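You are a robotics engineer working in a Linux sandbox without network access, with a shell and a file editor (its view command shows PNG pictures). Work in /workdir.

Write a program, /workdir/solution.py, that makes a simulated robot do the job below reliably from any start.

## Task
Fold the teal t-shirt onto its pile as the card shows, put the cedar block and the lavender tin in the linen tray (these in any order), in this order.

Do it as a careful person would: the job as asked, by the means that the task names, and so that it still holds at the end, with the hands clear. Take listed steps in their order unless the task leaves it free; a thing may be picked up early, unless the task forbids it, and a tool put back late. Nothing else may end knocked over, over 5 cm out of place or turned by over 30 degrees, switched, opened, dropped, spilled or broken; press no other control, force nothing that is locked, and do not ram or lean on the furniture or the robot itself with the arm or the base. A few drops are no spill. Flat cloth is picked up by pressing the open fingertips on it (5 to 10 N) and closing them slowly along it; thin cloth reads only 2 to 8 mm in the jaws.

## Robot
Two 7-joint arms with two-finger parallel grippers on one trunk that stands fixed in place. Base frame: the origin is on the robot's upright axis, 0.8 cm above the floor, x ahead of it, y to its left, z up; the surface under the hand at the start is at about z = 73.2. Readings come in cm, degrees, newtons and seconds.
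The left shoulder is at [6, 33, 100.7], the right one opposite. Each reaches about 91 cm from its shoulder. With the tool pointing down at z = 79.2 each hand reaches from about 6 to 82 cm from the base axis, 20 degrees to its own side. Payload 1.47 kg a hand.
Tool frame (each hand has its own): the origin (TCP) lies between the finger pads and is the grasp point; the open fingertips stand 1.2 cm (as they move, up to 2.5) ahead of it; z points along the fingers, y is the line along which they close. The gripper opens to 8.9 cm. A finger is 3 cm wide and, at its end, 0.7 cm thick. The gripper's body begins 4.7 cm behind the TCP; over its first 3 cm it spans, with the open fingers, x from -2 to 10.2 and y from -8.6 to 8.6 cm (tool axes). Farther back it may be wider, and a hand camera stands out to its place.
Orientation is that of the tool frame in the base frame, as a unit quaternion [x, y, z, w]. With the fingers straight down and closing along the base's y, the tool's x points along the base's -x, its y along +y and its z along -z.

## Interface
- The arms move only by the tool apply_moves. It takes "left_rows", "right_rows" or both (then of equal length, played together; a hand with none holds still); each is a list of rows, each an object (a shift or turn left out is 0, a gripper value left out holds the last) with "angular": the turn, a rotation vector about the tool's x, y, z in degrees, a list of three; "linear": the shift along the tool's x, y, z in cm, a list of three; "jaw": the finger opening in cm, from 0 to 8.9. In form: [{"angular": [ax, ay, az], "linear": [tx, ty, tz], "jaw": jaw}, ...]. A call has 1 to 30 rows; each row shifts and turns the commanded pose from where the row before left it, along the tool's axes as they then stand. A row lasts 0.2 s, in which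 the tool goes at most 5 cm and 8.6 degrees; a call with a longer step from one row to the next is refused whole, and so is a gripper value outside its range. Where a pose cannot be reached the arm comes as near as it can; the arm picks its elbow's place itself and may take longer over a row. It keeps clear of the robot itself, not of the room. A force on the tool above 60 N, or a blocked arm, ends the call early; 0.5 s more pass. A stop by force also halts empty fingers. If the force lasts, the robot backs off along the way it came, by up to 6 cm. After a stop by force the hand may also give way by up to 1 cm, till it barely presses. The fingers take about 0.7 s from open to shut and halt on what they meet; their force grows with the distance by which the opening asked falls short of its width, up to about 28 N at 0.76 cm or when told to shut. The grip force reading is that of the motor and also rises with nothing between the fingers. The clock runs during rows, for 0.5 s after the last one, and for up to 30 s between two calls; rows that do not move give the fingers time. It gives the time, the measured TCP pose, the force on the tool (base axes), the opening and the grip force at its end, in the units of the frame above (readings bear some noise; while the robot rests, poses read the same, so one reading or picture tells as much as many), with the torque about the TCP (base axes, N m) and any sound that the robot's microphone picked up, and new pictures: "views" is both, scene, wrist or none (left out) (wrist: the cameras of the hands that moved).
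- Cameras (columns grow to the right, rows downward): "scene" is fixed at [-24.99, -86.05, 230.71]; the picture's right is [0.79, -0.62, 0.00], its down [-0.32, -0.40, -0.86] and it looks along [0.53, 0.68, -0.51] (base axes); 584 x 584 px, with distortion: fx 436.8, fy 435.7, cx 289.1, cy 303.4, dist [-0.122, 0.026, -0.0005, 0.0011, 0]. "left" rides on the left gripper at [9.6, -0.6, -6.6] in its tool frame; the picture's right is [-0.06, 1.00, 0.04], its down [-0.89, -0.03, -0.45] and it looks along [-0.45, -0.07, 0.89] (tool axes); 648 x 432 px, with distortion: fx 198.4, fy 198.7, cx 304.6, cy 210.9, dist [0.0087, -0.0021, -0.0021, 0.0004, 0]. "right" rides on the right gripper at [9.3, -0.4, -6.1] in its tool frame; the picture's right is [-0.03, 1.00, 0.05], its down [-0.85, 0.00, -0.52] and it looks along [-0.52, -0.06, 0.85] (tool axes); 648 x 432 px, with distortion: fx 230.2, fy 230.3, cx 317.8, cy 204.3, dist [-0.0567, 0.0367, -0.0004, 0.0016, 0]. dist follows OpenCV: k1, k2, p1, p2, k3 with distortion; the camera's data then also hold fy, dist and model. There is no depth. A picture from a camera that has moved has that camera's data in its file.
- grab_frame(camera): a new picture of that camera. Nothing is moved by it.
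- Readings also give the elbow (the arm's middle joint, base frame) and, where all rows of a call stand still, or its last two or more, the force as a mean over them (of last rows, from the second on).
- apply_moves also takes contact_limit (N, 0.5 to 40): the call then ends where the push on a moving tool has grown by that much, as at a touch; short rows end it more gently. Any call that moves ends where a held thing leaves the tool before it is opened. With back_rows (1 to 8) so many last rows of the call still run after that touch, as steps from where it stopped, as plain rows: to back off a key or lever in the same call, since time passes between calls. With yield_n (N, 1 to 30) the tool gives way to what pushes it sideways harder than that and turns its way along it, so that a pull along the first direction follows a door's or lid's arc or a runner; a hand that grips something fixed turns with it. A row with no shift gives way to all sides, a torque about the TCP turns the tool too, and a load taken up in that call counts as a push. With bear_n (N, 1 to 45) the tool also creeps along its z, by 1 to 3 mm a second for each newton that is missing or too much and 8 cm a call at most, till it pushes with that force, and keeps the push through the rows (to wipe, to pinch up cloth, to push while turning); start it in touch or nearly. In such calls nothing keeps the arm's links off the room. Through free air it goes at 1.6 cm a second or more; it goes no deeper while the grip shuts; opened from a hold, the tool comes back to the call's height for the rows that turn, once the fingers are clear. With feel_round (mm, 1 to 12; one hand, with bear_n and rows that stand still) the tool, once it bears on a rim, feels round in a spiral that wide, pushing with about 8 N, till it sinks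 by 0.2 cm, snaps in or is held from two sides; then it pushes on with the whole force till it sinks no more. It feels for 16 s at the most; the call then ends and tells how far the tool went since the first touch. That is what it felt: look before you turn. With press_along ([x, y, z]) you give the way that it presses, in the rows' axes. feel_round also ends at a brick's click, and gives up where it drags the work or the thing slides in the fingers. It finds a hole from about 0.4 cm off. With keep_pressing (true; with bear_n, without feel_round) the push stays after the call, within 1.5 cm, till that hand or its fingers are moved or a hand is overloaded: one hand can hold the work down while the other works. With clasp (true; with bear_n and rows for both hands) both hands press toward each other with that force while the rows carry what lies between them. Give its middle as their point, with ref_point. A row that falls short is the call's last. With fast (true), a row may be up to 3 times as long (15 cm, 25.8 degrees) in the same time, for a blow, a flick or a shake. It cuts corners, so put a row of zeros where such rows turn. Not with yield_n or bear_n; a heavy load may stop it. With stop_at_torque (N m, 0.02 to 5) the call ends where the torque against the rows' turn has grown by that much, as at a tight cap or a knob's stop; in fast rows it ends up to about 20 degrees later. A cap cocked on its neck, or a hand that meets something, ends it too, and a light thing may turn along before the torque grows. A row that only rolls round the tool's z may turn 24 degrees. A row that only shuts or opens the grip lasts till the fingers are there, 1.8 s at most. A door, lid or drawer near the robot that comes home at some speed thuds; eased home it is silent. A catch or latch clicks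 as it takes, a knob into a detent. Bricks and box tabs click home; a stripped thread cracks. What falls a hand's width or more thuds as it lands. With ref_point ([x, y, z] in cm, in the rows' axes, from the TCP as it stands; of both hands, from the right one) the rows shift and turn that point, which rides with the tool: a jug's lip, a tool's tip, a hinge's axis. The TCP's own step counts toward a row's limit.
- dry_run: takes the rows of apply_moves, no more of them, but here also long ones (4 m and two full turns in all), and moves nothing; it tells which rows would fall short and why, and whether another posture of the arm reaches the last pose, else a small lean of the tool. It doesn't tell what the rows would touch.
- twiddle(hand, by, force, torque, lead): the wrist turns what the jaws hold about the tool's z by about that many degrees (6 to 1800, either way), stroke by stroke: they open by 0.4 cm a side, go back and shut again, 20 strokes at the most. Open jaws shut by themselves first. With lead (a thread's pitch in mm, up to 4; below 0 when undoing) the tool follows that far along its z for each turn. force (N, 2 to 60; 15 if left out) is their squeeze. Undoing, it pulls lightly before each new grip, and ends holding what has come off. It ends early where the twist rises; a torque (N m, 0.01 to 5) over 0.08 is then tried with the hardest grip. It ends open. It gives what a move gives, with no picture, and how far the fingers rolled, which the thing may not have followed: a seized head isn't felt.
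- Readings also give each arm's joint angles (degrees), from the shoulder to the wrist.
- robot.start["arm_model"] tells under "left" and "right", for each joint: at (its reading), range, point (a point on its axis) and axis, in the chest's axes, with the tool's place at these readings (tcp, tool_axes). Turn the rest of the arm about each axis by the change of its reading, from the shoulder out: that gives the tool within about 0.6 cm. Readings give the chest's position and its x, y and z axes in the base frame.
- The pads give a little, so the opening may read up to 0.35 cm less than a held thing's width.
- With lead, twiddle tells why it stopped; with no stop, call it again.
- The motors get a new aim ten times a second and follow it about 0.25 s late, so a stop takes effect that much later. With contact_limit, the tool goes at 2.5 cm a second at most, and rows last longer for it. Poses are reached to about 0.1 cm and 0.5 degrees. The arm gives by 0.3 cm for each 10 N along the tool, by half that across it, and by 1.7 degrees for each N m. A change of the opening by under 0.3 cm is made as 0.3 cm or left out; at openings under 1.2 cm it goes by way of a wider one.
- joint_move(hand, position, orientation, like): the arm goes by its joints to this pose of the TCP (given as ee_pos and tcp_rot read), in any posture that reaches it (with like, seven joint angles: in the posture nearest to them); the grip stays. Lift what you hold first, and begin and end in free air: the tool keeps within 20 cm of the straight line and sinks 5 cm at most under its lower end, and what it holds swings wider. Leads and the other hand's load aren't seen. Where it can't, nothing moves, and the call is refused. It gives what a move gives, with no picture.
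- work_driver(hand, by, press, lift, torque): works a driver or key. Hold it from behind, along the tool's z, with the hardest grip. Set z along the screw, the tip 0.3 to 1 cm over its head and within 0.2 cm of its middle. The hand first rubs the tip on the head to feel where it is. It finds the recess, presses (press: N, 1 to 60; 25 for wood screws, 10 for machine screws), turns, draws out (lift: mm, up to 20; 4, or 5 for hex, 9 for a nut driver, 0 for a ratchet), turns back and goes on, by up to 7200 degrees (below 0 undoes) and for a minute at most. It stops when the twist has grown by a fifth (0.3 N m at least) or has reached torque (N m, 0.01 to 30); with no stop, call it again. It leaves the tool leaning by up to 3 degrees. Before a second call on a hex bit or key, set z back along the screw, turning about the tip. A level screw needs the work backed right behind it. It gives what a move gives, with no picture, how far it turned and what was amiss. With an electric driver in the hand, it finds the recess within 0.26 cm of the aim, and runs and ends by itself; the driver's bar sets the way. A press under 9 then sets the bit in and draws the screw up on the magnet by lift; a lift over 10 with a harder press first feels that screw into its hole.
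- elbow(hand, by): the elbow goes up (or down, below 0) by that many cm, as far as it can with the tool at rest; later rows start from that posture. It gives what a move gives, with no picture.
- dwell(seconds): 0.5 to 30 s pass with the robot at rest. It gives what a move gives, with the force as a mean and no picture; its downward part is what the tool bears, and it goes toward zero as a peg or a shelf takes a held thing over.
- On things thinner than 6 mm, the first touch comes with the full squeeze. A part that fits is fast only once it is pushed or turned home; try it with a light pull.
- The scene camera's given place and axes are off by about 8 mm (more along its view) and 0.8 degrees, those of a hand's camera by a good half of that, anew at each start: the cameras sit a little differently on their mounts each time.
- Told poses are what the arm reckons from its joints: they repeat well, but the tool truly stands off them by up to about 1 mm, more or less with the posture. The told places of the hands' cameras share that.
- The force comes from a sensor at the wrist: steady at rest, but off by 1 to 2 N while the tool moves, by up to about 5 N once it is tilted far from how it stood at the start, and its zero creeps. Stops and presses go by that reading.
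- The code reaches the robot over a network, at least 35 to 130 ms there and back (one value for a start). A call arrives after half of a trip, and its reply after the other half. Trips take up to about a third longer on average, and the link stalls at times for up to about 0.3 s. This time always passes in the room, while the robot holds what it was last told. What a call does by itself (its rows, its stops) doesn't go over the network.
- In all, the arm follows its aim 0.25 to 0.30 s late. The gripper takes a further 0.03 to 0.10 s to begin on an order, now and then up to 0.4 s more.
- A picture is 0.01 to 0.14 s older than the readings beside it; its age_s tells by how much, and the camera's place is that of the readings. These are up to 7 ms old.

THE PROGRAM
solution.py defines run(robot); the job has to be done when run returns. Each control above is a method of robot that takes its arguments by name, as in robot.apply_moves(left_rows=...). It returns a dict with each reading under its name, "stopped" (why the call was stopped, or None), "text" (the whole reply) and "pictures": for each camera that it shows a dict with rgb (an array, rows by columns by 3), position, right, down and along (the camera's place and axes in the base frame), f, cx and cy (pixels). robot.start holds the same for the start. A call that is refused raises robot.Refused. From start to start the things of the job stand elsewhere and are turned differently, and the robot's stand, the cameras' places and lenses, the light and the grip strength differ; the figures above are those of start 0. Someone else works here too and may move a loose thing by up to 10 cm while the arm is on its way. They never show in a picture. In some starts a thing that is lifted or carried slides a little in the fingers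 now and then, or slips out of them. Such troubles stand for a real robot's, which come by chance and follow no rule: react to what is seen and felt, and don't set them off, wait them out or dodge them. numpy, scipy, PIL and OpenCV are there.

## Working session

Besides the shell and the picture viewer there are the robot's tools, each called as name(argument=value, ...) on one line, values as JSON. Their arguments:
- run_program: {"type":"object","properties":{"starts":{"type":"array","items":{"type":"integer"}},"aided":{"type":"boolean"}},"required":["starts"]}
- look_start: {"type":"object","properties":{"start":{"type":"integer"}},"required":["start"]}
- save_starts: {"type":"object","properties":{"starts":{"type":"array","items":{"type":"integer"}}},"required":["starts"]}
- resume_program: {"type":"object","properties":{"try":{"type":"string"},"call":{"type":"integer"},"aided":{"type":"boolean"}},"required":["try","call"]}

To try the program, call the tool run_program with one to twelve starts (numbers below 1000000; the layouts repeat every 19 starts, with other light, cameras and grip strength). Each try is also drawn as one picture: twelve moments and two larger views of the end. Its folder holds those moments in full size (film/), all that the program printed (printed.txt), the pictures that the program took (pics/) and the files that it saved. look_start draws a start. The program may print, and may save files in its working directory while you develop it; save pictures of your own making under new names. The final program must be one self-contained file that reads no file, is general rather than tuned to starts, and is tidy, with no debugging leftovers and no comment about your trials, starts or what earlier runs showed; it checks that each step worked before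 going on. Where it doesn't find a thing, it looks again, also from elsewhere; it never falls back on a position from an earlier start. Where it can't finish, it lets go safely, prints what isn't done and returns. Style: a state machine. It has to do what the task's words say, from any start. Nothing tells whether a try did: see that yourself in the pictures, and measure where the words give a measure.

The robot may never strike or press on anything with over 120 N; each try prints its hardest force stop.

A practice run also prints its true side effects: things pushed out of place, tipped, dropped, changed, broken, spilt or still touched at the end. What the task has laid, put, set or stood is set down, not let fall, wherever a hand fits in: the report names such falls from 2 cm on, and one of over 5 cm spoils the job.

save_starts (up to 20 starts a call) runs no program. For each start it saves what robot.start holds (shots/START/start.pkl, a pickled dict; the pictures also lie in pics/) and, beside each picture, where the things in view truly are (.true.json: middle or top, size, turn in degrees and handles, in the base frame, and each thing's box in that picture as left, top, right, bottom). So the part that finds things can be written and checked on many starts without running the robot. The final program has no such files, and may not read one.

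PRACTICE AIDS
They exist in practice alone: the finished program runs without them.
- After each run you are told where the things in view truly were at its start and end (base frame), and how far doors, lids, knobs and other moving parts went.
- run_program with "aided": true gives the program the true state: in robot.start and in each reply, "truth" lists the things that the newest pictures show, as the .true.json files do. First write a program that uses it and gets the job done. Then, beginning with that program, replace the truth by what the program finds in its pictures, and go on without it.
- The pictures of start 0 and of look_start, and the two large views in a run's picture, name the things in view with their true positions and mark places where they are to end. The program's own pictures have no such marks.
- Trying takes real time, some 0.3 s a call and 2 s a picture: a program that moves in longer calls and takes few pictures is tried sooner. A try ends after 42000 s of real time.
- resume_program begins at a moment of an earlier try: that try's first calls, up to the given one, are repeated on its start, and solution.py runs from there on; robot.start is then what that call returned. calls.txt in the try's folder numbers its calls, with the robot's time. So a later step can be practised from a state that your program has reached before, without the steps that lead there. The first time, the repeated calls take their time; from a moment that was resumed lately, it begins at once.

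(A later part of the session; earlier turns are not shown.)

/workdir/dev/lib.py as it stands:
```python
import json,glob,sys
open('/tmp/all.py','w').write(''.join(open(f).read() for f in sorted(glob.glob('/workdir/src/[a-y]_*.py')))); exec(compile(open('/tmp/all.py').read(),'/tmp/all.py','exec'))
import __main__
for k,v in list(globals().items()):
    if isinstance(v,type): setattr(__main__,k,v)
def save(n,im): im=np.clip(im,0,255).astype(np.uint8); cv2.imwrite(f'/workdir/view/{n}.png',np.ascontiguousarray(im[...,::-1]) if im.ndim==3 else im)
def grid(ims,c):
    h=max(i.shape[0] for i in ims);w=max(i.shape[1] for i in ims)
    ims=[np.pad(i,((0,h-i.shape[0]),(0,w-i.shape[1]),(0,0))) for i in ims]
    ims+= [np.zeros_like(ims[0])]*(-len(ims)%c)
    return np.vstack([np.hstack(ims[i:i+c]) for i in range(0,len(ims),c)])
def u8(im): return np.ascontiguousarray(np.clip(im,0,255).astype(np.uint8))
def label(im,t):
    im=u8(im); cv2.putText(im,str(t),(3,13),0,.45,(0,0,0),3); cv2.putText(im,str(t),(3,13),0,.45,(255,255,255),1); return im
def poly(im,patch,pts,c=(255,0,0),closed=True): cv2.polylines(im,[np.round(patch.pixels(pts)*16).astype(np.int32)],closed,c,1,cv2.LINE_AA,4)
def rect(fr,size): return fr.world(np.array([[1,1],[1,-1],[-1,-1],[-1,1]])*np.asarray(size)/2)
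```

run_program(starts=[311,312,313,314,315,316,317,318,319,320,321,322], aided=true)

```text
start 311: the program ran to its end; ended at 769 s after 359 calls; force stops 0; side effects: none; picture: runs/031_start311/film.png
truly, at the start (base frame, cm): teal baby t-shirt middle [77.9, 19.0, 77.6], its own corners (two of the hem, then the upper outer ends) [[81.3, 23.5, 74.9], [83.2, 15.4, 74.9], [80.1, 9.4, 76.0], [72.0, 16.1, 74.9]], the middle of its top edge [74.6, 14.1, 80.5], 24% lying open; cedar block middle [59.8, 36.1, 75.8], turned -85.0 degrees; linen tray top [66.6, -45.3, 75.1], turned -101.0 degrees; lavender tin middle [61.1, 26.0, 75.9], turned 6.0 degrees; folded baby t-shirt middle [61.9, -44.9, 78.2], turned -100.0 degrees; folded baby t-shirt middle [62.5, -44.4, 76.2], turned -102.0 degrees
truly, at the end (base frame, cm): teal baby t-shirt middle [60.3, -44.4, 80.3], its own corners (two of the hem, then the upper outer ends) [[69.7, -42.2, 79.3], [67.7, -51.7, 80.1], [60.6, -40.5, 80.1], [62.5, -50.4, 80.8]], the middle of its top edge [68.8, -46.3, 79.3], 26% lying open; cedar block middle [78.0, -42.9, 76.2], turned -11.0 degrees; lavender tin middle [76.6, -51.9, 76.3], turned -17.0 degrees; folded baby t-shirt middle [61.9, -44.9, 78.2], turned -100.0 degrees; folded baby t-shirt middle [62.5, -44.4, 76.2], turned -102.0 degrees; linen tray middle [66.6, -45.3, 75.8], turned -101.0 degrees; folding card middle [90.8, -42.5, 86.4], turned -91.0 degrees
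truly, parts that move: brown carton left bottom flap turns from 90 (shut) to 0 (open) degrees: 0 at the start, 0 to 0 on the way, 0 at the end; brown carton front bottom flap turns from 90 (shut) to 0 (open) degrees: 0 at the start, 0 to 0 on the way, 0 at the end; brown carton back bottom flap turns from 90 (shut) to 0 (open) degrees: 0 at the start, 0 to 0 on the way, 0 at the end

start 312: the program ran to its end; ended at 416 s after 212 calls; force stops 0; side effects: none; picture: runs/031_start312/film.png
truly, at the start (base frame, cm): teal baby t-shirt middle [79.0, 21.6, 75.9], its own corners (two of the hem, then the upper outer ends) [[74.1, 19.9, 73.6], [70.0, 27.6, 73.7], [73.6, 29.9, 74.2], [84.9, 17.8, 73.6]], the middle of its top edge [79.4, 25.3, 76.1], 28% lying open; cedar block middle [53.2, 35.0, 74.6], turned -88.0 degrees; linen tray top [72.0, -40.7, 73.9], turned -82.0 degrees; lavender tin middle [55.1, 25.0, 74.6], turned 29.0 degrees; folded baby t-shirt middle [67.5, -41.8, 76.9], turned -81.0 degrees; folded baby t-shirt middle [67.9, -41.1, 74.9], turned -84.0 degrees; linen tray middle [72.0, -40.7, 74.5], turned -82.0 degrees
truly, at the end (base frame, cm): teal baby t-shirt middle [65.7, -42.5, 79.2], its own corners (two of the hem, then the upper outer ends) [[74.9, -38.5, 78.5], [75.1, -44.7, 78.9], [65.9, -36.4, 79.7], [67.1, -47.9, 79.1]], the middle of its top edge [74.5, -41.1, 79.6], 26% lying open; cedar block middle [81.3, -34.7, 75.0], turned 8.0 degrees; lavender tin middle [82.9, -43.9, 75.0], turned -13.0 degrees; folded baby t-shirt middle [67.5, -41.8, 76.9], turned -81.0 degrees; folded baby t-shirt middle [67.9, -41.1, 74.9], turned -84.0 degrees; linen tray middle [72.0, -40.7, 74.5], turned -82.0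 degrees; folding card middle [93.9, -30.3, 85.2], turned -85.0 degrees

start 313: the program ran to its end; ended at 377 s after 192 calls; force stops 0; side effects: none; picture: runs/031_start313/film.png
truly, at the start (base frame, cm): teal baby t-shirt middle [80.6, 20.5, 77.5], its own corners (two of the hem, then the upper outer ends) [[77.8, 19.4, 74.7], [75.6, 25.7, 74.7], [77.6, 28.5, 74.6], [85.6, 14.4, 74.7]], the middle of its top edge [79.5, 23.3, 78.3], 22% lying open; cedar block middle [60.5, 39.5, 75.5], turned -72.0 degrees; linen tray top [66.4, -39.3, 75.0], turned -94.0 degrees; lavender tin middle [63.1, 23.9, 75.6], turned 19.0 degrees; folded baby t-shirt middle [61.5, -39.5, 78.0], turned -93.0 degrees; folded baby t-shirt middle [62.1, -38.9, 76.0], turned -96.0 degrees; linen tray middle [66.4, -39.3, 75.7], turned -94.0 degrees
truly, at the end (base frame, cm): teal baby t-shirt middle [60.7, -39.0, 80.2], its own corners (two of the hem, then the upper outer ends) [[69.8, -37.8, 79.2], [69.4, -45.5, 79.1], [61.6, -34.8, 79.8], [62.3, -45.3, 80.7]], the middle of its top edge [69.2, -39.1, 79.5], 25% lying open; cedar block middle [77.9, -35.5, 75.9], turned -4.0 degrees; lavender tin middle [77.5, -44.8, 76.0], turned 2.0 degrees; folded baby t-shirt middle [61.5, -39.4, 78.0], turned -93.0 degrees; folded baby t-shirt middle [62.0, -38.9, 76.0], turned -96.0 degrees; linen tray middle [66.4, -39.3, 75.7], turned -94.0 degrees; folding card middle [90.1, -41.2, 86.2], turned -95.0 degrees
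truly, parts that move: brown carton left bottom flap turns from 90 (shut) to 0 (open) degrees: 0 at the start, 0 to 0 on the way, 0 at the end; brown carton front bottom flap turns from 90 (shut) to 0 (open) degrees: 0 at the start, 0 to 0 on the way, 0 at the end; brown carton back bottom flap turns from 90 (shut) to 0 (open) degrees: 0 at the start, 0 to 0 on the way, 0 at the end

start 314: the program ran to its end; ended at 457 s after 224 calls; force stops 0; side effects: none; picture: runs/031_start314/film.png
truly, at the start (base frame, cm): teal baby t-shirt middle [82.3, 19.7, 76.1], its own corners (two of the hem, then the upper outer ends) [[79.4, 18.8, 73.2], [77.7, 25.3, 73.2], [79.8, 28.0, 73.1], [86.9, 13.3, 73.3]], the middle of its top edge [81.3, 22.6, 76.8], 22% lying open; cedar block middle [63.5, 38.3, 74.0], turned -95.0 degrees; linen tray top [63.3, -35.1, 73.5], turned -97.0 degrees; lavender tin middle [63.2, 26.9, 74.1], turned -3.0 degrees; folded baby t-shirt middle [58.8, -35.1, 76.5], turned -96.0 degrees; folded baby t-shirt middle [59.4, -34.5, 74.5], turned -99.0 degrees; linen tray middle [63.3, -35.1, 74.2], turned -97.0 degrees
truly, at the end (base frame, cm): teal baby t-shirt middle [57.6, -34.6, 78.7], its own corners (two of the hem, then the upper outer ends) [[66.2, -32.3, 77.9], [66.0, -39.6, 78.2], [58.5, -30.7, 78.7], [59.9, -40.5, 78.9]], the middle of its top edge [66.4, -35.9, 78.2], 27% lying open; cedar block middle [73.9, -31.8, 74.4], turned 173.0 degrees; lavender tin middle [73.5, -41.0, 74.5], turned -24.0 degrees; folded baby t-shirt middle [58.8, -35.1, 76.5], turned -96.0 degrees; folded baby t-shirt middle [59.4, -34.5, 74.5], turned -99.0 degrees; linen tray middle [63.3, -35.1, 74.2], turned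 -97.0 degrees; folding card middle [88.0, -44.1, 84.7], turned -97.0 degrees
truly, parts that move: brown carton front bottom flap turns from 90 (shut) to 0 (open) degrees: 0 at the start, 0 to 0 on the way, 0 at the end; brown carton left bottom flap turns from 90 (shut) to 0 (open) degrees: 0 at the start, 0 to 0 on the way, 0 at the end

start 315: the program ran to its end; ended at 439 s after 228 calls; force stops 0; side effects: none; picture: runs/031_start315/film.png
truly, at the start (base frame, cm): teal baby t-shirt middle [69.1, -11.4, 74.5], its own corners (two of the hem, then the upper outer ends) [[52.7, 4.2, 74.4], [49.4, -22.5, 74.7], [75.3, -33.3, 74.5], [80.4, 8.2, 74.5]], the middle of its top edge [85.1, -13.4, 74.4], 100% lying open; cedar block middle [61.3, 29.3, 75.2], turned -73.0 degrees; linen tray top [64.4, -53.7, 74.6], turned -98.0 degrees; lavender tin middle [59.9, 15.2, 75.3], turned 0.0 degrees
truly, at the end (base frame, cm): teal baby t-shirt middle [59.0, -54.2, 79.8], its own corners (two of the hem, then the upper outer ends) [[70.0, -50.1, 80.0], [67.9, -57.1, 80.4], [62.9, -49.0, 80.1], [58.8, -58.7, 79.6]], the middle of its top edge [67.2, -56.3, 80.8], 26% lying open; cedar block middle [75.8, -50.7, 75.6], turned -8.0 degrees; lavender tin middle [75.1, -59.7, 75.7], turned -50.0 degrees; folded baby t-shirt middle [59.7, -53.6, 77.6], turned -97.0 degrees; folded baby t-shirt middle [60.4, -53.0, 75.6], turned -100.0 degrees; linen tray middle [64.4, -53.7, 75.3], turned -98.0 degrees; folding card middle [88.2, -53.2, 85.9], turned -95.0 degrees
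truly, parts that move: brown carton back bottom flap turns from 90 (shut) to 0 (open) degrees: 0 at the start, 0 to 0 on the way, 0 at the end; brown carton back top flap turns from 90 (shut) to 0 (open) degrees: 0 at the start, 0 to 0 on the way, 0 at the end; brown carton back wall turns from 90 (shut) to 0 (open) degrees: 178 at the start, 178 to 178 on the way, 178 at the end

start 316: the program ran to its end; ended at 1168 s after 575 calls; force stops 0; side effects: none; picture: runs/031_start316/film.png
truly, at the start (base frame, cm): teal baby t-shirt middle [73.3, 41.4, 76.6], its own corners (two of the hem, then the upper outer ends) [[77.9, 45.5, 73.4], [74.6, 43.7, 73.4], [64.8, 45.7, 73.9], [77.6, 32.6, 73.4]], the middle of its top edge [65.5, 36.3, 74.0], 24% lying open; cedar block middle [52.6, 53.5, 74.3], turned -134.0 degrees; linen tray top [67.4, -25.2, 73.7], turned -87.0 degrees; lavender tin middle [55.6, 36.9, 74.4], turned 17.0 degrees; folded baby t-shirt middle [62.7, -26.0, 76.7], turned -86.0 degrees; folded baby t-shirt middle [63.2, -25.3, 74.7], turned -88.0 degrees; linen tray middle [67.4, -25.2, 74.4], turned -87.0 degrees
truly, at the end (base frame, cm): teal baby t-shirt middle [61.7, -27.3, 78.8], its own corners (two of the hem, then the upper outer ends) [[71.1, -20.3, 79.2], [70.4, -30.2, 78.4], [65.2, -23.0, 79.4], [62.5, -31.5, 78.6]], the middle of its top edge [70.4, -26.7, 78.0], 27% lying open; cedar block middle [78.1, -20.7, 74.7], turned -176.0 degrees; linen tray top [67.6, -25.9, 73.7], turned -86.0 degrees; lavender tin middle [79.1, -29.8, 74.8], turned -11.0 degrees; folded baby t-shirt middle [62.5, -26.8, 76.7], turned -85.0 degrees; folded baby t-shirt middle [63.1, -26.2, 74.7], turned -88.0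 degrees; linen tray middle [67.6, -25.9, 74.4], turned -86.0 degrees; folding card middle [92.1, -18.8, 84.9], turned -88.0 degrees
truly, parts that move: brown carton back bottom flap turns from 90 (shut) to 0 (open) degrees: 0 at the start, 0 to 0 on the way, 0 at the end; brown carton front bottom flap turns from 90 (shut) to 0 (open) degrees: 0 at the start, 0 to 0 on the way, 0 at the end; brown carton left bottom flap turns from 90 (shut) to 0 (open) degrees: 0 at the start, 0 to 0 on the way, 0 at the end

start 317: the program ran to its end; ended at 471 s after 230 calls; force stops 0; side effects: none; picture: runs/031_start317/film.png
truly, at the start (base frame, cm): teal baby t-shirt middle [83.6, 19.7, 77.1], its own corners (two of the hem, then the upper outer ends) [[88.4, 20.1, 74.6], [89.2, 27.7, 74.8], [90.8, 26.8, 74.6], [88.3, 10.4, 75.5]], the middle of its top edge [82.3, 24.0, 77.1], 23% lying open; cedar block middle [60.3, 39.8, 75.4], turned -89.0 degrees; linen tray top [65.9, -38.3, 74.8], turned -94.0 degrees; lavender tin middle [55.9, 26.3, 75.6], turned -7.0 degrees; folded baby t-shirt middle [60.9, -38.5, 77.8], turned -92.0 degrees; folded baby t-shirt middle [61.5, -37.9, 75.8], turned -95.0 degrees; linen tray middle [65.9, -38.3, 75.5], turned -94.0 degrees; folding card middle [89.3, -37.3, 86.1], turned -93.0 degrees
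truly, at the end (base frame, cm): teal baby t-shirt middle [59.7, -38.3, 80.1], its own corners (two of the hem, then the upper outer ends) [[67.9, -37.1, 79.6], [68.7, -43.9, 79.7], [60.7, -34.8, 79.7], [62.5, -43.9, 80.5]], the middle of its top edge [68.5, -39.6, 79.9], 26% lying open; cedar block middle [78.3, -34.3, 75.8], turned 177.0 degrees; lavender tin middle [78.1, -43.3, 76.0], turned -59.0 degrees; folded baby t-shirt middle [60.9, -38.5, 77.8], turned -92.0 degrees; folded baby t-shirt middle [61.5, -37.9, 75.8], turned -95.0 degrees; linen tray middle [65.9, -38.3, 75.5], turned -94.0 degrees; folding card middle [89.3, -37.3, 86.1], turned -93.0 degrees
truly, parts that move: brown carton back bottom flap turns from 90 (shut) to 0 (open) degrees: 0 at the start, 0 to 0 on the way, 0 at the end

start 318: the program ran to its end; ended at 407 s after 206 calls; force stops 0; side effects: none; picture: runs/031_start318/film.png
truly, at the start (base frame, cm): teal baby t-shirt middle [76.3, 17.4, 77.9], its own corners (two of the hem, then the upper outer ends) [[81.1, 21.1, 74.6], [77.7, 19.5, 74.6], [68.0, 22.2, 75.1], [79.9, 8.3, 74.6]], the middle of its top edge [68.1, 12.8, 75.2], 24% lying open; cedar block middle [59.2, 30.2, 75.5], turned -114.0 degrees; linen tray top [67.2, -44.8, 74.9], turned -91.0 degrees; lavender tin middle [58.5, 18.4, 75.6], turned -13.0 degrees; folded baby t-shirt middle [62.6, -45.2, 77.9], turned -90.0 degrees; folded baby t-shirt middle [63.2, -44.6, 75.9], turned -93.0 degrees; linen tray middle [67.2, -44.8, 75.6], turned -91.0 degrees
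truly, at the end (base frame, cm): teal baby t-shirt middle [61.1, -45.4, 80.3], its own corners (two of the hem, then the upper outer ends) [[70.1, -42.7, 80.3], [69.7, -48.0, 80.0], [61.1, -41.3, 79.9], [62.8, -51.4, 80.9]], the middle of its top edge [69.9, -48.2, 80.2], 27% lying open; cedar block middle [77.3, -40.3, 75.9], turned 179.0 degrees; lavender tin middle [77.4, -49.7, 76.0], turned -60.0 degrees; folded baby t-shirt middle [62.6, -45.2, 77.9], turned -90.0 degrees; folded baby t-shirt middle [63.2, -44.6, 75.9], turned -93.0 degrees; linen tray middle [67.2, -44.8, 75.6], turned -91.0 degrees; folding card middle [90.3, -46.1, 86.1], turned -88.0 degrees
truly, parts that move: brown carton left wall turns from 90 (shut) to 0 (open) degrees: 2 at the start, 2 to 2 on the way, 2 at the end; brown carton left bottom flap turns from 90 (shut) to 0 (open) degrees: 0 at the start, 0 to 0 on the way, 0 at the end; brown carton front bottom flap turns from 90 (shut) to 0 (open) degrees: 0 at the start, 0 to 0 on the way, 0 at the end

start 319: the program ran to its end; ended at 401 s after 202 calls; force stops 0; side effects: none; picture: runs/031_start319/film.png
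truly, at the start (base frame, cm): teal baby t-shirt middle [77.0, 37.9, 77.6], its own corners (two of the hem, then the upper outer ends) [[81.5, 42.0, 74.4], [78.3, 40.2, 74.4], [68.4, 42.2, 74.9], [81.2, 29.1, 74.4]], the middle of its top edge [69.2, 32.8, 75.0], 24% lying open; cedar block middle [57.6, 45.5, 75.3], turned -92.0 degrees; linen tray top [72.4, -27.1, 74.7], turned -90.0 degrees; lavender tin middle [60.8, 36.4, 75.4], turned -1.0 degrees
truly, at the end (base frame, cm): teal baby t-shirt middle [66.3, -27.8, 79.9], its own corners (two of the hem, then the upper outer ends) [[75.4, -23.4, 78.9], [73.5, -28.8, 78.9], [69.9, -22.4, 81.1], [66.4, -33.2, 79.6]], the middle of its top edge [75.1, -28.4, 79.4], 25% lying open; cedar block middle [82.3, -22.4, 75.8], turned -180.0 degrees; lavender tin middle [82.7, -31.4, 75.8], turned -22.0 degrees; folded baby t-shirt middle [68.0, -27.7, 77.7], turned -88.0 degrees; folded baby t-shirt middle [68.5, -27.0, 75.7], turned -91.0 degrees; linen tray middle [72.4, -27.1, 75.4], turned -90.0 degrees; folding card middle [95.4, -22.9, 85.9], turned -89.0 degrees
truly, parts that move: brown carton back bottom flap turns from 90 (shut) to 0 (open) degrees: 0 at the start, 0 to 0 on the way, 0 at the end; brown carton front bottom flap turns from 90 (shut) to 0 (open) degrees: 0 at the start, 0 to 0 on the way, 0 at the end; brown carton left bottom flap turns from 90 (shut) to 0 (open) degrees: 0 at the start, 0 to 0 on the way, 0 at the end

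start 320: the program ran to its end; ended at 416 s after 210 calls; force stops 0; side effects: none; picture: runs/031_start320/film.png
truly, at the start (base frame, cm): teal baby t-shirt middle [74.2, 29.0, 76.5], its own corners (two of the hem, then the upper outer ends) [[78.6, 33.1, 73.3], [75.4, 31.3, 73.3], [65.4, 33.0, 73.8], [78.6, 20.3, 73.3]], the middle of its top edge [66.5, 23.6, 73.9], 24% lying open; cedar block middle [52.1, 40.6, 74.2], turned -96.0 degrees; linen tray top [71.8, -38.3, 73.6], turned -83.0 degrees; lavender tin middle [59.7, 28.5, 74.2], turned 5.0 degrees
truly, at the end (base frame, cm): teal baby t-shirt middle [65.0, -39.5, 78.8], its own corners (two of the hem, then the upper outer ends) [[73.8, -38.2, 78.7], [74.3, -40.7, 78.5], [65.6, -32.7, 79.2], [68.8, -43.0, 78.6]], the middle of its top edge [73.2, -37.9, 79.1], 25% lying open; cedar block middle [83.1, -32.1, 74.6], turned -172.0 degrees; lavender tin middle [84.9, -41.2, 74.6], turned -153.0 degrees; folded baby t-shirt middle [66.9, -39.5, 76.6], turned -81.0 degrees; folded baby t-shirt middle [67.4, -38.8, 74.6], turned -84.0 degrees; linen tray middle [71.8, -38.3, 74.3], turned -83.0 degrees; folding card middle [94.6, -33.7, 84.8], turned -84.0 degrees
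truly, parts that move: brown carton left bottom flap turns from 90 (shut) to 0 (open) degrees: 0 at the start, 0 to 0 on the way, 0 at the end; brown carton front bottom flap turns from 90 (shut) to 0 (open) degrees: 0 at the start, 0 to 0 on the way, 0 at the end; brown carton back wall turns from 90 (shut) to 0 (open) degrees: 178 at the start, 178 to 178 on the way, 178 at the end; brown carton back bottom flap turns from 90 (shut) to 0 (open) degrees: 0 at the start, 0 to 0 on the way, 0 at the end

start 321: the program ran to its end; ended at 453 s after 237 calls; force stops 0; side effects: none; picture: runs/031_start321/film.png
truly, at the start (base frame, cm): teal baby t-shirt middle [76.2, 25.9, 78.0], its own corners (two of the hem, then the upper outer ends) [[78.9, 27.2, 75.1], [81.5, 21.0, 75.1], [79.7, 18.0, 75.1], [70.8, 31.7, 75.2]], the middle of its top edge [77.5, 23.1, 78.7], 23% lying open; cedar block middle [56.1, 39.1, 76.0], turned -76.0 degrees; linen tray top [68.6, -41.3, 75.4], turned -89.0 degrees; lavender tin middle [54.3, 27.7, 76.0], turned -17.0 degrees; folded baby t-shirt middle [63.9, -41.9, 78.4], turned -87.0 degrees; folded baby t-shirt middle [64.4, -41.3, 76.4], turned -90.0 degrees
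truly, at the end (base frame, cm): teal baby t-shirt middle [62.7, -42.8, 80.6], its own corners (two of the hem, then the upper outer ends) [[72.2, -37.8, 80.5], [72.3, -45.0, 80.7], [65.0, -37.5, 81.1], [62.4, -47.8, 80.5]], the middle of its top edge [71.2, -43.1, 81.6], 25% lying open; cedar block middle [79.7, -36.7, 76.4], turned 2.0 degrees; lavender tin middle [80.3, -45.8, 76.4], turned -29.0 degrees; folded baby t-shirt middle [63.8, -41.9, 78.4], turned -87.0 degrees; folded baby t-shirt middle [64.4, -41.3, 76.4], turned -90.0 degrees; linen tray middle [68.6, -41.3, 76.1], turned -89.0 degrees; folding card middle [91.0, -35.8, 86.6], turned -87.0 degrees
truly, parts that move: brown carton back wall turns from 90 (shut) to 0 (open) degrees: 178 at the start, 178 to 178 on the way, 178 at the end; brown carton back bottom flap turns from 90 (shut) to 0 (open) degrees: 0 at the start, 0 to 0 on the way, 0 at the end; brown carton back top flap turns from 90 (shut) to 0 (open) degrees: 0 at the start, 0 to 0 on the way, 0 at the end

start 322: the program ran to its end; ended at 642 s after 307 calls; force stops 0; side effects: none; picture: runs/031_start322/film.png
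truly, at the start (base frame, cm): teal baby t-shirt middle [76.1, 25.4, 76.5], its own corners (two of the hem, then the upper outer ends) [[82.0, 28.3, 75.2], [86.2, 20.5, 74.5], [84.1, 18.9, 75.3], [72.0, 29.1, 74.4]], the middle of its top edge [76.9, 22.6, 77.2], 27% lying open; cedar block middle [56.9, 33.8, 75.4], turned -121.0 degrees; linen tray top [73.9, -41.5, 74.7], turned -88.0 degrees; lavender tin middle [56.8, 25.3, 75.4], turned 6.0 degrees
truly, at the end (base frame, cm): teal baby t-shirt middle [68.2, -42.3, 79.9], its own corners (two of the hem, then the upper outer ends) [[77.5, -37.3, 79.3], [76.2, -44.0, 79.6], [71.0, -36.7, 80.3], [70.3, -47.0, 79.7]], the middle of its top edge [77.0, -41.8, 79.0], 26% lying open; cedar block middle [84.4, -36.4, 75.8], turned -178.0 degrees; lavender tin middle [84.6, -45.6, 75.8], turned -41.0 degrees; folded baby t-shirt middle [69.3, -42.1, 77.7], turned -87.0 degrees; folded baby t-shirt middle [69.8, -41.5, 75.7], turned -90.0 degrees; linen tray middle [73.9, -41.5, 75.4], turned -88.0 degrees; folding card middle [97.6, -34.4, 86.0], turned -86.0 degrees
truly, parts that move: brown carton left wall turns from 90 (shut) to 0 (open) degrees: 2 at the start, 2 to 2 on the way, 2 at the end; brown carton left bottom flap turns from 90 (shut) to 0 (open) degrees: 0 at the start, 0 to 0 on the way, 0 at the end; brown carton front bottom flap turns from 90 (shut) to 0 (open) degrees: 0 at the start, 0 to 0 on the way, 0 at the end; brown carton back wall turns from 90 (shut) to 0 (open) degrees: 178 at the start, 178 to 178 on the way, 178 at the end; brown carton back bottom flap turns from 90 (shut) to 0 (open) degrees: 0 at the start, 0 to 0 on the way, 0 at the end
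```

```bash
cd /workdir/dev && python3 st.py 31; R=14 FIT=0 python3 tv.py 4 12 $(for s in 311 312 313 314 315 316 317 318 319 320 321 322; do echo -n "031_start$s/final@-1: "; done) 2>&1 | tail -3; cat tv.py | head -40
```

```text
311: >U 36.8 m0.19 >C >U 43.2 m0.19 >Sl-64 m0.11 D 2.0 0.4 >Sl25 m0.17 U 0.9 0.3 >Sl20 m0.15 U 0.6 -1.5 >Sl28 m0.15 U 0.6 -0.3 >U 39.7 m0.23 >Sl-73 m0.14 U -2.6 -0.1 >Sl11 m0.28 D -0.6 -1.5 >Sl22 m0.16 U -0.8 0.2 >Sl19 m0.36 >U 41.9 m0.13 >Sl-73 m0.59 >Sl23 m0.18 U 1.1 1.8 >Sl20 m0.17 D -0.0 0.4 >SIDE [33. 14.8] 0.92 >TURN [33.5 15.2] 0.9 >HEM drift -0.1 [17.5 14.7] 0.93 >stack > [-9.4 -7.8] [9. 7.8] [18.7 15.2] 0.86 yaw 3 top8.7 neck 0.12 -0.3 pink 2 out 1.3 >PAT > [-9.4 -7.8] [8.3 7.9] [17.8 15.4] 0.88 yaw 2 top7.3 neck 0.12 -0.3 pink 1 out 1.0 >take_stock >pick >pass_on >pick >stow >take_stock >pick >pass_on >pick >stow >take_stock t 760.1
312: >U 38.5 m0.19 >C 42.1 m0.34 >C 42.3 m0.37 >Sr-63 m0.15 U 0.0 -2.5 >Sr-12 m0.16 D -0.9 -0.1 >SIDE [34.3 14.6] 0.89 >TURN [34.1 14.8] 0.89 >HEM drift -1.0 [18.5 14.8] 0.89 >stack > [-9.2 -8.] [9. 7.4] [18.4 15.2] 0.89 yaw -2 top8.8 neck 0.14 0.5 pink 7 out 0.8 >PAT > [-9.5 -8.] [8.6 7.4] [18.3 15.1] 0.9 yaw -2 top7.7 neck 0.13 0.9 pink 6 out 0.9 >take_stock >pick >stow >take_stock >pick >pass_on >pick >stow >take_stock t 411.1
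313: >U 41.9 m0.15 >Sl-71 m0.21 U 0.4 0.1 >Sl21 m0.11 D -0.7 -0.1 >SIDE [32.8 14.3] 0.95 >TURN [33.9 15.1] 0.88 >HEM drift 2.2 [17.9 14.7] 0.92 >stack > [-8.7 -6.7] [9.1 7.5] [17.8 14.2] 0.91 yaw 0 top8.5 neck 0.13 0.3 pink 6 out 0.6 >PAT > [-8.6 -6.6] [8.7 7.6] [17.3 14.2] 0.92 yaw 0 top7.4 neck 0.14 0.3 pink 6 out 0.7 >take_stock >pick >pass_on >pick >stow >take_stock >pick >pass_on >pick >stow >take_stock t 371.2
314: >U 37.1 m0.29 >C >U 40.6 m0.19 >Sl-64 m0.14 D 1.7 1.2 >Sl20 m0.11 U 0.5 -0.5 >Sl20 m0.1 D -0.6 -0.0 >SIDE [34.2 14.8] 0.93 >TURN [35. 15.2] 0.9 >HEM drift 0.2 [17.6 15.] 0.93 >stack > [-9. -7.6] [9.4 8.5] [18.8 15.4] 0.88 yaw 4 top8.1 neck 0.11 -0.9 pink 2 out 1.0 >PAT > [-9.2 -7.6] [9.1 8.5] [18.6 15.4] 0.89 yaw 4 top7.3 neck 0.11 -0.9 pink 1 out 1.1 >take_stock >pick >pass_on >pick >stow >take_stock >pick >pass_on >pick >stow >take_stock t 452.3
315: m0.08 >Sl-74 m0.06 D 1.7 1.3 >Sl21 m0.22 U -2.8 0.2 >Sl10 m0.09 D 1.6 -1.0 >Sl26 m0.11 U 0.6 -0.5 >U 41.3 m0.11 >Sr69 m0.12 U 1.9 0.9 >Sr-23 m0.12 D -0.2 0.1 >SIDE [34.3 15.] 0.9 >TURN [34.2 15.2] 0.9 >HEM drift 0.2 [17.7 14.8] 0.94 >stack > [-8.6 -8.4] [9.8 6.8] [18.1 14.9] 0.92 yaw -4 top7.9 neck 0.16 -0.7 pink 5 out 0.6 >PAT > [-8.8 -8.5] [9.7 6.9] [18.2 15.2] 0.91 yaw -4 top7.0 neck 0.17 -0.5 pink 5 out 0.6 >take_stock >pick >stow >take_stock >pick >pass_on >pick >stow >take_stock t 433.6
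316: >U 37.4 m0.32 >C 39.7 m0.25 >Sl61 m0.29 U 0.4 -3.8 >Sl27 m0.13 D 1.2 -1.0 >Sl29 m0.21 U -0.8 0.7 >Sl20 m0.22 D -0.3 -0.5 >SIDE [32.7 15.5] 0.85 >TURN [32.1 15.8] 0.88 >HEM drift 0.1 [16.5 16.] 0.9 >stack > [-9.1 -7.2] [8.2 7.9] [17.3 15.] 0.91 yaw 2 top8.7 neck 0.01 0.7 pink 0 out 0.6 >fetch >U 36.6 m0.18 >C >U 37.1 m0.3 >C 40.9 m0.27 >Sr-66 m0.17 D -0.8 -2.0 >Sr-22 m0.15 U -0.7 0.8 >Sr-18 m0.13 D 1.7 0.5 >Sr-22 m0.14 U 0.9 -0.5 >U 40.9 m0.21 >Sr73 m0.17 U -2.8 0.4 >Sr-11 m0.16 D -0.8 -0.1 >SIDE [32.8 14.] 0.9 >TURN [33.2 14.1] 0.9 >HEM drift -0.7 [17.5 14.1] 0.91 >stack > [-9.3 -7.3] [8.2 6.7] [17.4 13.8] 0.92 yaw 2 top9.5 neck 0.15 -0.0 pink 4 out 0.5 >PAT > [-9.8 -7.1] [8. 6.8] [17.6 13.8] 0.92 yaw 2 top7.7 neck 0.14 -0.0 pink 2 out 0.7 >fetch >U 39.7 m0.22 >Sr61 m0.61 >Sr-23 m0.11 D 0.5 0.4 >SIDE [33.3 14.6] 0.94 >TURN [34.4 14.8] 0.91 >HEM drift -0.7 [17.5 15.2] 0.88 >stack > [-8.8 -8.2] [8.9 7.2] [17.6 15.3] 0.91 yaw 0 top8.8 neck 0.13 0.3 pink 2 out 0.7 >PAT > [-9.2 -8.3] [8.5 7.2] [17.7 15.4] 0.91 yaw 0 top7.4 neck 0.15 0.5 pink 0 out 0.7 >take_stock >pick !in pick: the fingers came down on the lavender tin! >take_stock >pick >pass_on >pick >stow >take_stock >pick >pass_on >pick >stow >take_stock t 1163.2
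317: >U 34.1 35.7 37.7 m0.32 >C >U 43.3 m0.13 >Sl-65 m0.65 >Sl21 m0.14 U -0.2 -0.6 >Sl19 m0.14 D 0.4 -0.7 >SIDE [33.4 14.8] 0.9 >TURN [34.5 14.6] 0.9 >HEM drift 0.4 [17.7 14.6] 0.9 >stack > [-9.2 -7.] [9. 7.6] [17.9 14.6] 0.91 yaw 2 top8.4 neck 0.13 -1.1 pink 0 out 0.5 >PAT > [-9.3 -7.3] [8.6 7.5] [17.8 14.8] 0.91 yaw 0 top7.3 neck 0.13 -0.5 pink 0 out 0.5 >take_stock >pick >stow >take_stock >pick >pass_on >pick >stow >take_stock t 461.1
318: >U 35.3 41.1 m0.17 >C 43.7 m0.46 >Sl68 m0.16 U 0.5 -0.6 >Sl19 m0.09 D 0.7 0.2 >SIDE [34.4 14.6] 0.91 >TURN [34.9 15.1] 0.9 >HEM drift 0.7 [18. 16.] 0.89 >stack > [-8.8 -8.2] [10.3 7.7] [18.9 15.9] 0.84 yaw -4 top9.3 neck 0.13 -1.6 pink 2 out 0.8 >PAT > [-9.2 -8.5] [9.2 7.6] [18.2 16.2] 0.86 yaw -5 top7.6 neck 0.09 -1.6 pink 2 out 0.8 >take_stock >pick >stow >take_stock >pick >pass_on >pick >stow >take_stock t 398.5
319: >U 37.3 m0.15 >Sr59 m0.61 >Sr-18 m0.15 D -0.8 -0.8 >SIDE [33.4 13.9] 0.88 >TURN [33.7 14.] 0.9 >HEM drift -1.5 [18.3 13.9] 0.87 >stack > [-9.5 -7.6] [8.9 6.9] [18. 14.4] 0.89 yaw -2 top9.3 neck 0.15 -0.3 pink 3 out 0.9 >PAT > [-10. -7.9] [8.6 7.] [18. 14.5] 0.9 yaw -4 top7.8 neck 0.14 -0.0 pink 5 out 0.8 >take_stock >pick >pass_on >pick >stow >take_stock >pick >pass_on >pick >stow >take_stock t 394.7
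320: >U 40.0 m0.12 >Sr68 m0.32 >Sr-20 m0.15 D -1.3 0.2 >SIDE [33.7 13.8] 0.88 >TURN [34.1 13.8] 0.88 >HEM drift -1.9 [17.7 13.9] 0.91 >stack > [-9.7 -6.8] [8.3 7.9] [17.9 14.7] 0.87 yaw 2 top9.5 neck 0.16 -0.5 pink 3 out 0.8 >PAT > [-10. -6.9] [7.8 8.1] [17.6 15.1] 0.88 yaw 2 top7.5 neck 0.16 0.1 pink 7 out 0.7 >take_stock >pick >pass_on >pick >stow !in stow: (right hand): the held thing left the tool! >take_stock >pick >stow >take_stock >pick >pass_on >pick >stow >take_stock t 410.7
321: >U 43.2 m0.21 >C 38.1 m0.3 >Sr-71 m0.25 U 2.1 -1.4 >Sr-24 m0.16 U -0.5 -0.5 >Sr-24 m0.17 D 0.5 0.6 >SIDE [34.2 15.4] 0.86 >TURN [34.5 15.] 0.9 >HEM drift 1.1 [18.2 15.] 0.85 >stack > [-8.7 -8.5] [9.1 6.6] [17.8 14.9] 0.92 yaw -1 top8.8 neck 0.13 -0.3 pink 11 out 0.5 >PAT > [-9. -8.6] [8.8 6.7] [17.6 15.] 0.92 yaw -3 top7.1 neck 0.15 -0.1 pink 12 out 0.5 >take_stock >pick !in pick: the lavender tin is not in the fingers! >take_stock >pick >pass_on >pick >stow >take_stock >pick >pass_on >pick >stow >take_stock t 443.8
322: >U 35.3 35.5 36.0 m0.22 >C >U 42.5 m0.13 >Sl-64 !in spread: a pinch took no cloth! m0.16 >Sl-64 m0.12 D 1.3 1.8 >Sl20 m0.19 U -1.3 -1.0 >Sl14 m0.23 D 1.4 0.2 >Sl26 m0.13 U 1.2 -0.3 >U 40.0 m0.24 >Sr73 m0.77 >Sr-16 m0.56 >Sr-23 m0.15 D -0.2 -0.0 >SIDE [33.8 14.4] 0.93 >TURN [34.4 14.2] 0.94 >HEM drift -0.8 [17.9 14.8] 0.91 >stack > [-8.8 -8.1] [8.7 7.4] [17.6 15.4] 0.9 yaw 1 top9.4 neck 0.14 -0.1 pink 0 out 0.5 >PAT > [-9. -7.6] [8.6 7.6] [17.9 15.2] 0.89 yaw 2 top7.5 neck 0.13 0.2 pink 0 out 0.7 >take_stock >pick >stow >take_stock >pick >pass_on >pick >stow >take_stock t 636.7
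  File "/workdir/dev/lib.py", line 8, in grid
    h=max(i.shape[0] for i in ims);w=max(i.shape[1] for i in ims)
ValueError: max() iterable argument is empty
"""tv.py cols scale run_start/sel: contrast close-ups with the fitted lie and the true neck and corners"""
from kv import *
ims=[]
for a in sys.argv[3:]:
  for n,k in kept(a):
    if len(k)!=4: continue
    views,work,z,tr=k; cl=Cloth(views,Patch(work,(-5,48),(-70,70),5),z+.3); c=work.local(cl.middle); R=float(os.environ.get('R',22))
    pa=Patch(work,(c[0]-R+2,c[0]+R-4),(c[1]-R,c[1]+R),float(sys.argv[2])); im=views[int(os.environ.get('V',0))].top(pa,z+.5)
    m=is_teal(im); g=im.mean(2); lo,hi=np.percentile(g[m],[1,97]); im=np.where(m[...,None],((g-lo)/(hi-lo)*200+30)[...,None]*[.6,1,1],im*.6); im=u8(im)
    if os.environ.get('FIT','1')=='1':
        lie,mis=fit_lie(cl,True); poly(im,pa,lie.place(PATTERN_RIM),(255,255,0)); cv2.circle(im,tuple(pa.pixels(lie.place(np.array([34.4,0]))).astype(int).tolist()),3,(255,255,0),-1)
        n+=f' m{mis:.2f} {-lie.beyond(np.array([(0,0),NECK]))}'
    for t in tr or []:
        if 'teal' in t['name']:
            for p in [t['neck']]+t['own_corners']: cv2.circle(im,tuple(pa.pixels(np.array(p[:2])).astype(int).tolist()),3,(255,0,0),-1)
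            n+=f" top{t['top_z']-z:.1f}"
    ims.append(label(im,n))
save('a',grid(ims,int(sys.argv[1])))
```

```bash
cd /workdir/dev && R=14 FIT=0 python3 tv.py 4 14 $(for s in 311 312 313 314 315 316 317 318 319 320 321 322; do echo -n "31_$s/final@-1: "; done) 2>&1 | tail -3; cat kv.py | head -30
```

```text
"""kv.py cols scale run_start/idx[,idx]|slice|name ... : top views of kept looks"""
from lib import *
def kept(a):
    d,sel=a.split('/'); r,s=d.split('_'); fs=[]
    for d in sorted(glob.glob(f'/workdir/runs/{int(r):03d}_start{s}'),key=lambda d:(len(d),d)):
        f=sorted(glob.glob(d+'/k*.pkl'))
        if sel[0].isalpha():
            n,*sl=sel.split('@'); f=[x for x in f if any(k in os.path.basename(x) for k in n.split('+'))]
            if sl: f=eval('f['+sl[0]+']')
        else: f=eval('f['+sel+']') if ':' in sel else [x for x in f if int(os.path.basename(x)[1:4]) in eval('['+sel+']')]
        fs+=f
    return [(x.split('start')[1].replace('/k0','/')[:-4],pickle.load(open(x,'rb'))) for x in fs]
def mosaic(views,pa,z):
    tops=np.array([v.top(pa,z) for v in views]); cost=np.array([np.linalg.norm(pa.places-v.position[:2],axis=-1)+100*~(is_teal(t)|is_wood(t))+300*(t.sum(2)==0) for v,t in zip(views,tops)])
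    return u8(np.take_along_axis(tops,cost.argmin(0)[None,...,None],0)[0])
if __name__=='__main__':
    c=int(sys.argv[1]); sc=float(sys.argv[2]); ims=[]; R=float(os.environ.get('R',0))
    for a in sys.argv[3:]:
        for n,k in kept(a):
            if len(k)!=4: continue
            views,work,z,_=k; pa=Patch(work,(-4,47),(-32,32),sc)
            if R: pa=Patch.around(Cloth(views,Patch(work,(-5,48),(-55,60),3),z).middle,R,sc)
            ims.append(label(mosaic(views,pa,z+.3),n))
    save('a',grid(ims,c))
```

View /workdir/view/a.png

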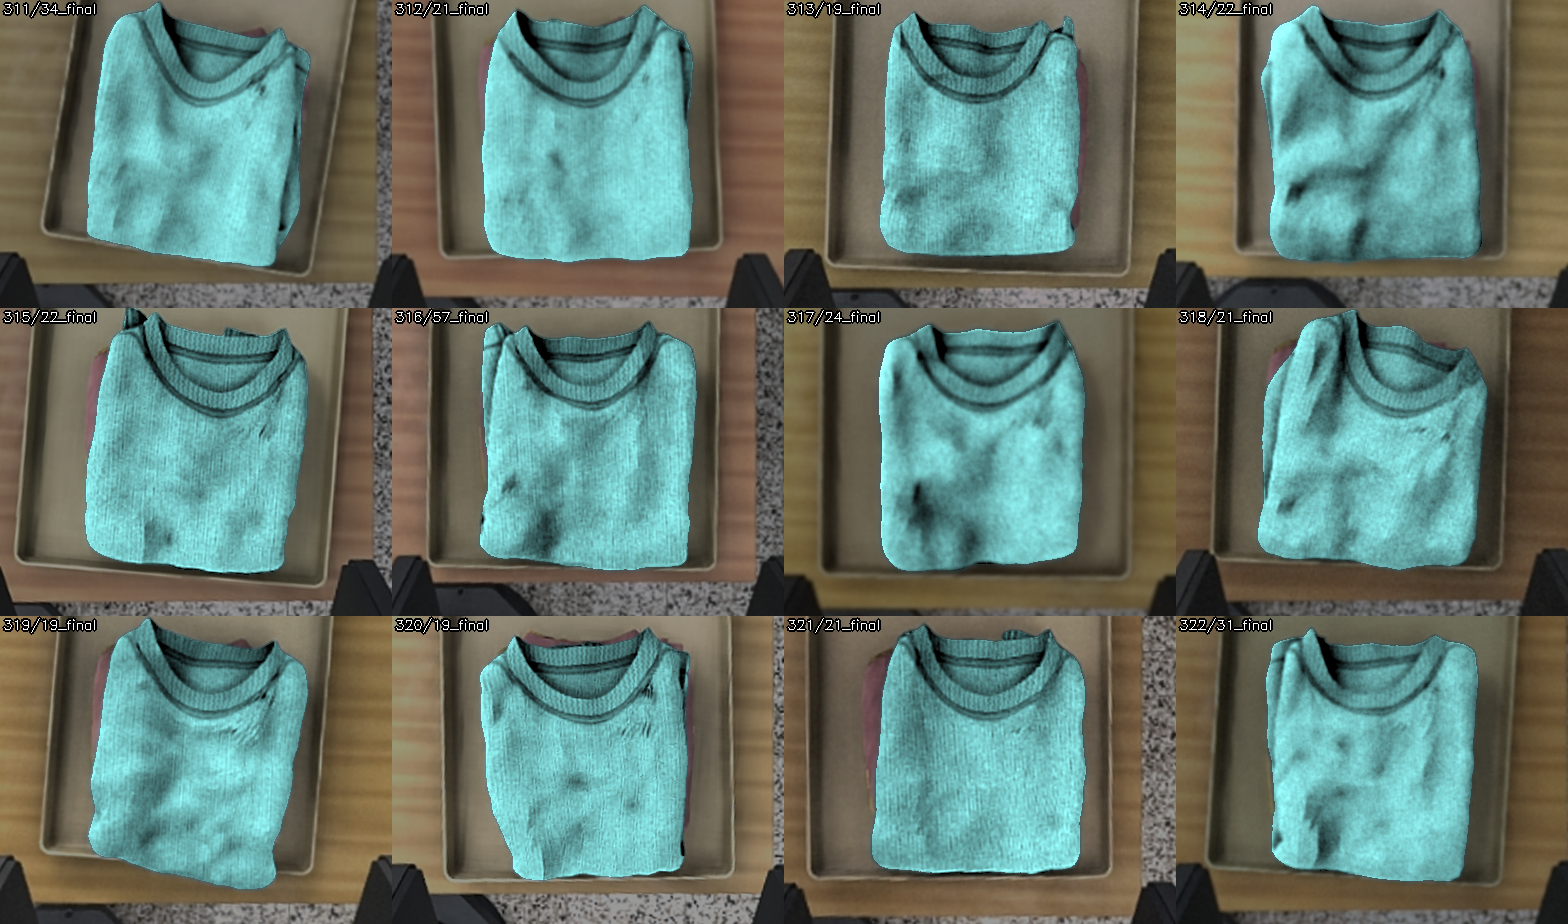

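```bash
cd /workdir/runs && for s in 311 312 313 314 315 316 317 318 319 320 321 322; do echo -n "$s "; grep -a "corners" 031_start$s/printed.txt | tail -1; done; grep -a -B6 -A14 "left the tool" 031_start320/printed.txt | cut -c1-220 | head -60
```

```text
311   corners [[-8.7, -6.8], [6.4, -7.1], [7.1, 6.8], [-8.8, 6.7]] neck [ 7.1 -0. ]
312   corners [[-8.3, 6.9], [-9.0, -6.9], [6.6, -7.7], [7.1, 5.6]] neck [ 7.2 -0.2]
313   corners [[-8.3, 6.4], [-7.1, -6.4], [8.8, -6.0], [7.7, 7.1]] neck [7.7 1. ]
314   corners [[-8.9, 6.7], [-8.3, -7.4], [9.2, -4.3], [7.3, 7.5]] neck [7.9 0.1]
315   corners [[-8.1, -7.4], [7.0, -8.2], [9.8, 4.9], [-7.6, 6.3]] neck [ 7.9 -1.6]
316   corners [[-7.6, 7.4], [-8.5, -7.5], [7.1, -7.8], [8.2, 7.4]] neck [ 7.6 -0.3]
317   corners [[-8.9, 6.3], [-8.1, -6.6], [8.6, -5.3], [6.9, 7.1]] neck [ 7.7 -0.6]
318   corners [[-8.1, -7.2], [7.3, -7.3], [7.9, 4.6], [-7.8, 7.4]] neck [ 7.4 -2.8]
319   corners [[-9.1, -6.6], [6.6, -7.6], [7.4, 5.2], [-7.4, 6.3]] neck [ 7.3 -0.8]
320   corners [[-9.6, 5.7], [-9.2, -5.9], [6.2, -6.9], [5.3, 7.6]] neck [6.5 0.8]
321   corners [[-8.0, -7.5], [6.6, -7.8], [8.2, 5.2], [-7.6, 7.0]] neck [ 7.6 -1. ]
322   corners [[-8.5, -6.9], [7.5, -7.2], [7.4, 7.5], [-7.7, 6.7]] neck [7.8 0.2]
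near right [62.5  4.4] 0 [4.9 4.9] ([62.5, 4.4, 74.2], 24.0)
  pick n2 dt1.3 t313 r2540 | l [46.8 39.6 96.2] F0 8.89 q[ 35 -41 -44 149 -40  37  18] | r [61.7  3.9 77. ] F0 7.67 q[  6  41  26 103 -62  11  46] 
  pick n8 dt2.2 t315 r2542 | l [46.8 39.6 96.2] F0 8.89 q[ 35 -41 -44 149 -40  37  18] | r [61.7  3.7 73.5] F0 7.67 q[ 10  45  20 101 -67   7  52] 
  pick n6 dt2.5 t317 r2544 | l [46.8 39.6 96.2] F1 8.89 q[ 35 -41 -44 149 -40  37  18] | r [61.6  3.8 73.5] F1 4.6 q[ 10  45  20 101 -67   7  52] 
  bring n3 dt1.2 t319 r2546 | l [46.8 39.6 96.2] F0 8.89 q[ 35 -41 -44 149 -40  37  18] | r [61.6  3.8 77.4] F1 4.6 q[  6  41  26 104 -61  11  45] 
STATE stow t 318.6
  bring n20 dt1.8 t320 r2549 | l [46.8 39.6 96.2] F1 8.89 q[ 35 -41 -44 149 -40  37  18] | r [71.2 -6.5 77.4] F1 0.0 q[ -2  46  25  95 -56  16  41] STOP stopped in row 6 (right hand): the held thing left the tool; the co
Hitch in stow: stopped in row 6 (right hand): the held thing left the tool; the commanded pose is now the measured one
  recover n4 dt1.5 t322 r2550 | l [46.8 39.6 96.2] F0 8.89 q[ 35 -41 -44 149 -40  37  18] | r [71.2 -6.5 77.4] F1 0.0 q[ -2  46  25  95 -56  16  41] 
  recover n6 dt1.9 t324 r2551 | l [46.8 39.6 96.2] F0 8.89 q[ 35 -41 -44 149 -40  37  18] | r [71.1 -6.5 88.1] F1 4.0 q[ -9  36  36  95 -44  26  30] 
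STATE take_stock t 323.8
  look n9 dt3.2 t327 r2554 | l [46.6 39.7 96. ] F1 8.89 q[ 34 -41 -44 150 -40  37  18] | r [ 67.8 -38.7  92.1] F0 8.89 q[-56  21  52 113 -21  25   0] 
  keep 24 down
stowed {}
  unwind n0 dt329.7 t330 r2557 | l [46.6 39.7 96. ] F0 8.89 q[ 34 -41 -44 150 -40  37  18] | r [ 46.7 -40.3  96.1] F0 8.89 q[ 18 -34 -31 151 -22  31   4] 
  look n9 dt2.6 t332 r2559 | l [49.4  3.7 92.3] F0 8.89 q[ 47   0  -8 127 -35  37  71] | r [ 46.8 -40.3  96.1] F0 8.89 q[ 19 -34 -31 151 -21  31   4] 
  keep 25 down
STATE pick t 332.3
  pick n8 dt3.1 t335 r2562 | l [46.8 39.6 96. ] F0 8.89 q[ 35 -41 -44 150 -40  37  18] | r [ 46.8 -40.3  96.1] F1 8.89 q[ 19 -34 -31 151 -21  31   4] 
  look n10 dt2.8 t338 r2564 | l [46.8 39.6 96. ] F0 8.89 q[ 35 -41 -44 150 -40  37  18] | r [55.9 -8.2 80.2] F0 8.89 q[ 33  17  -1 134  33  -4 -27] 
  keep 26 near
near right [62.6 -4.9] 0 [4.9 4.9] ([62.5, -4.9, 74.2], -134.0)
```

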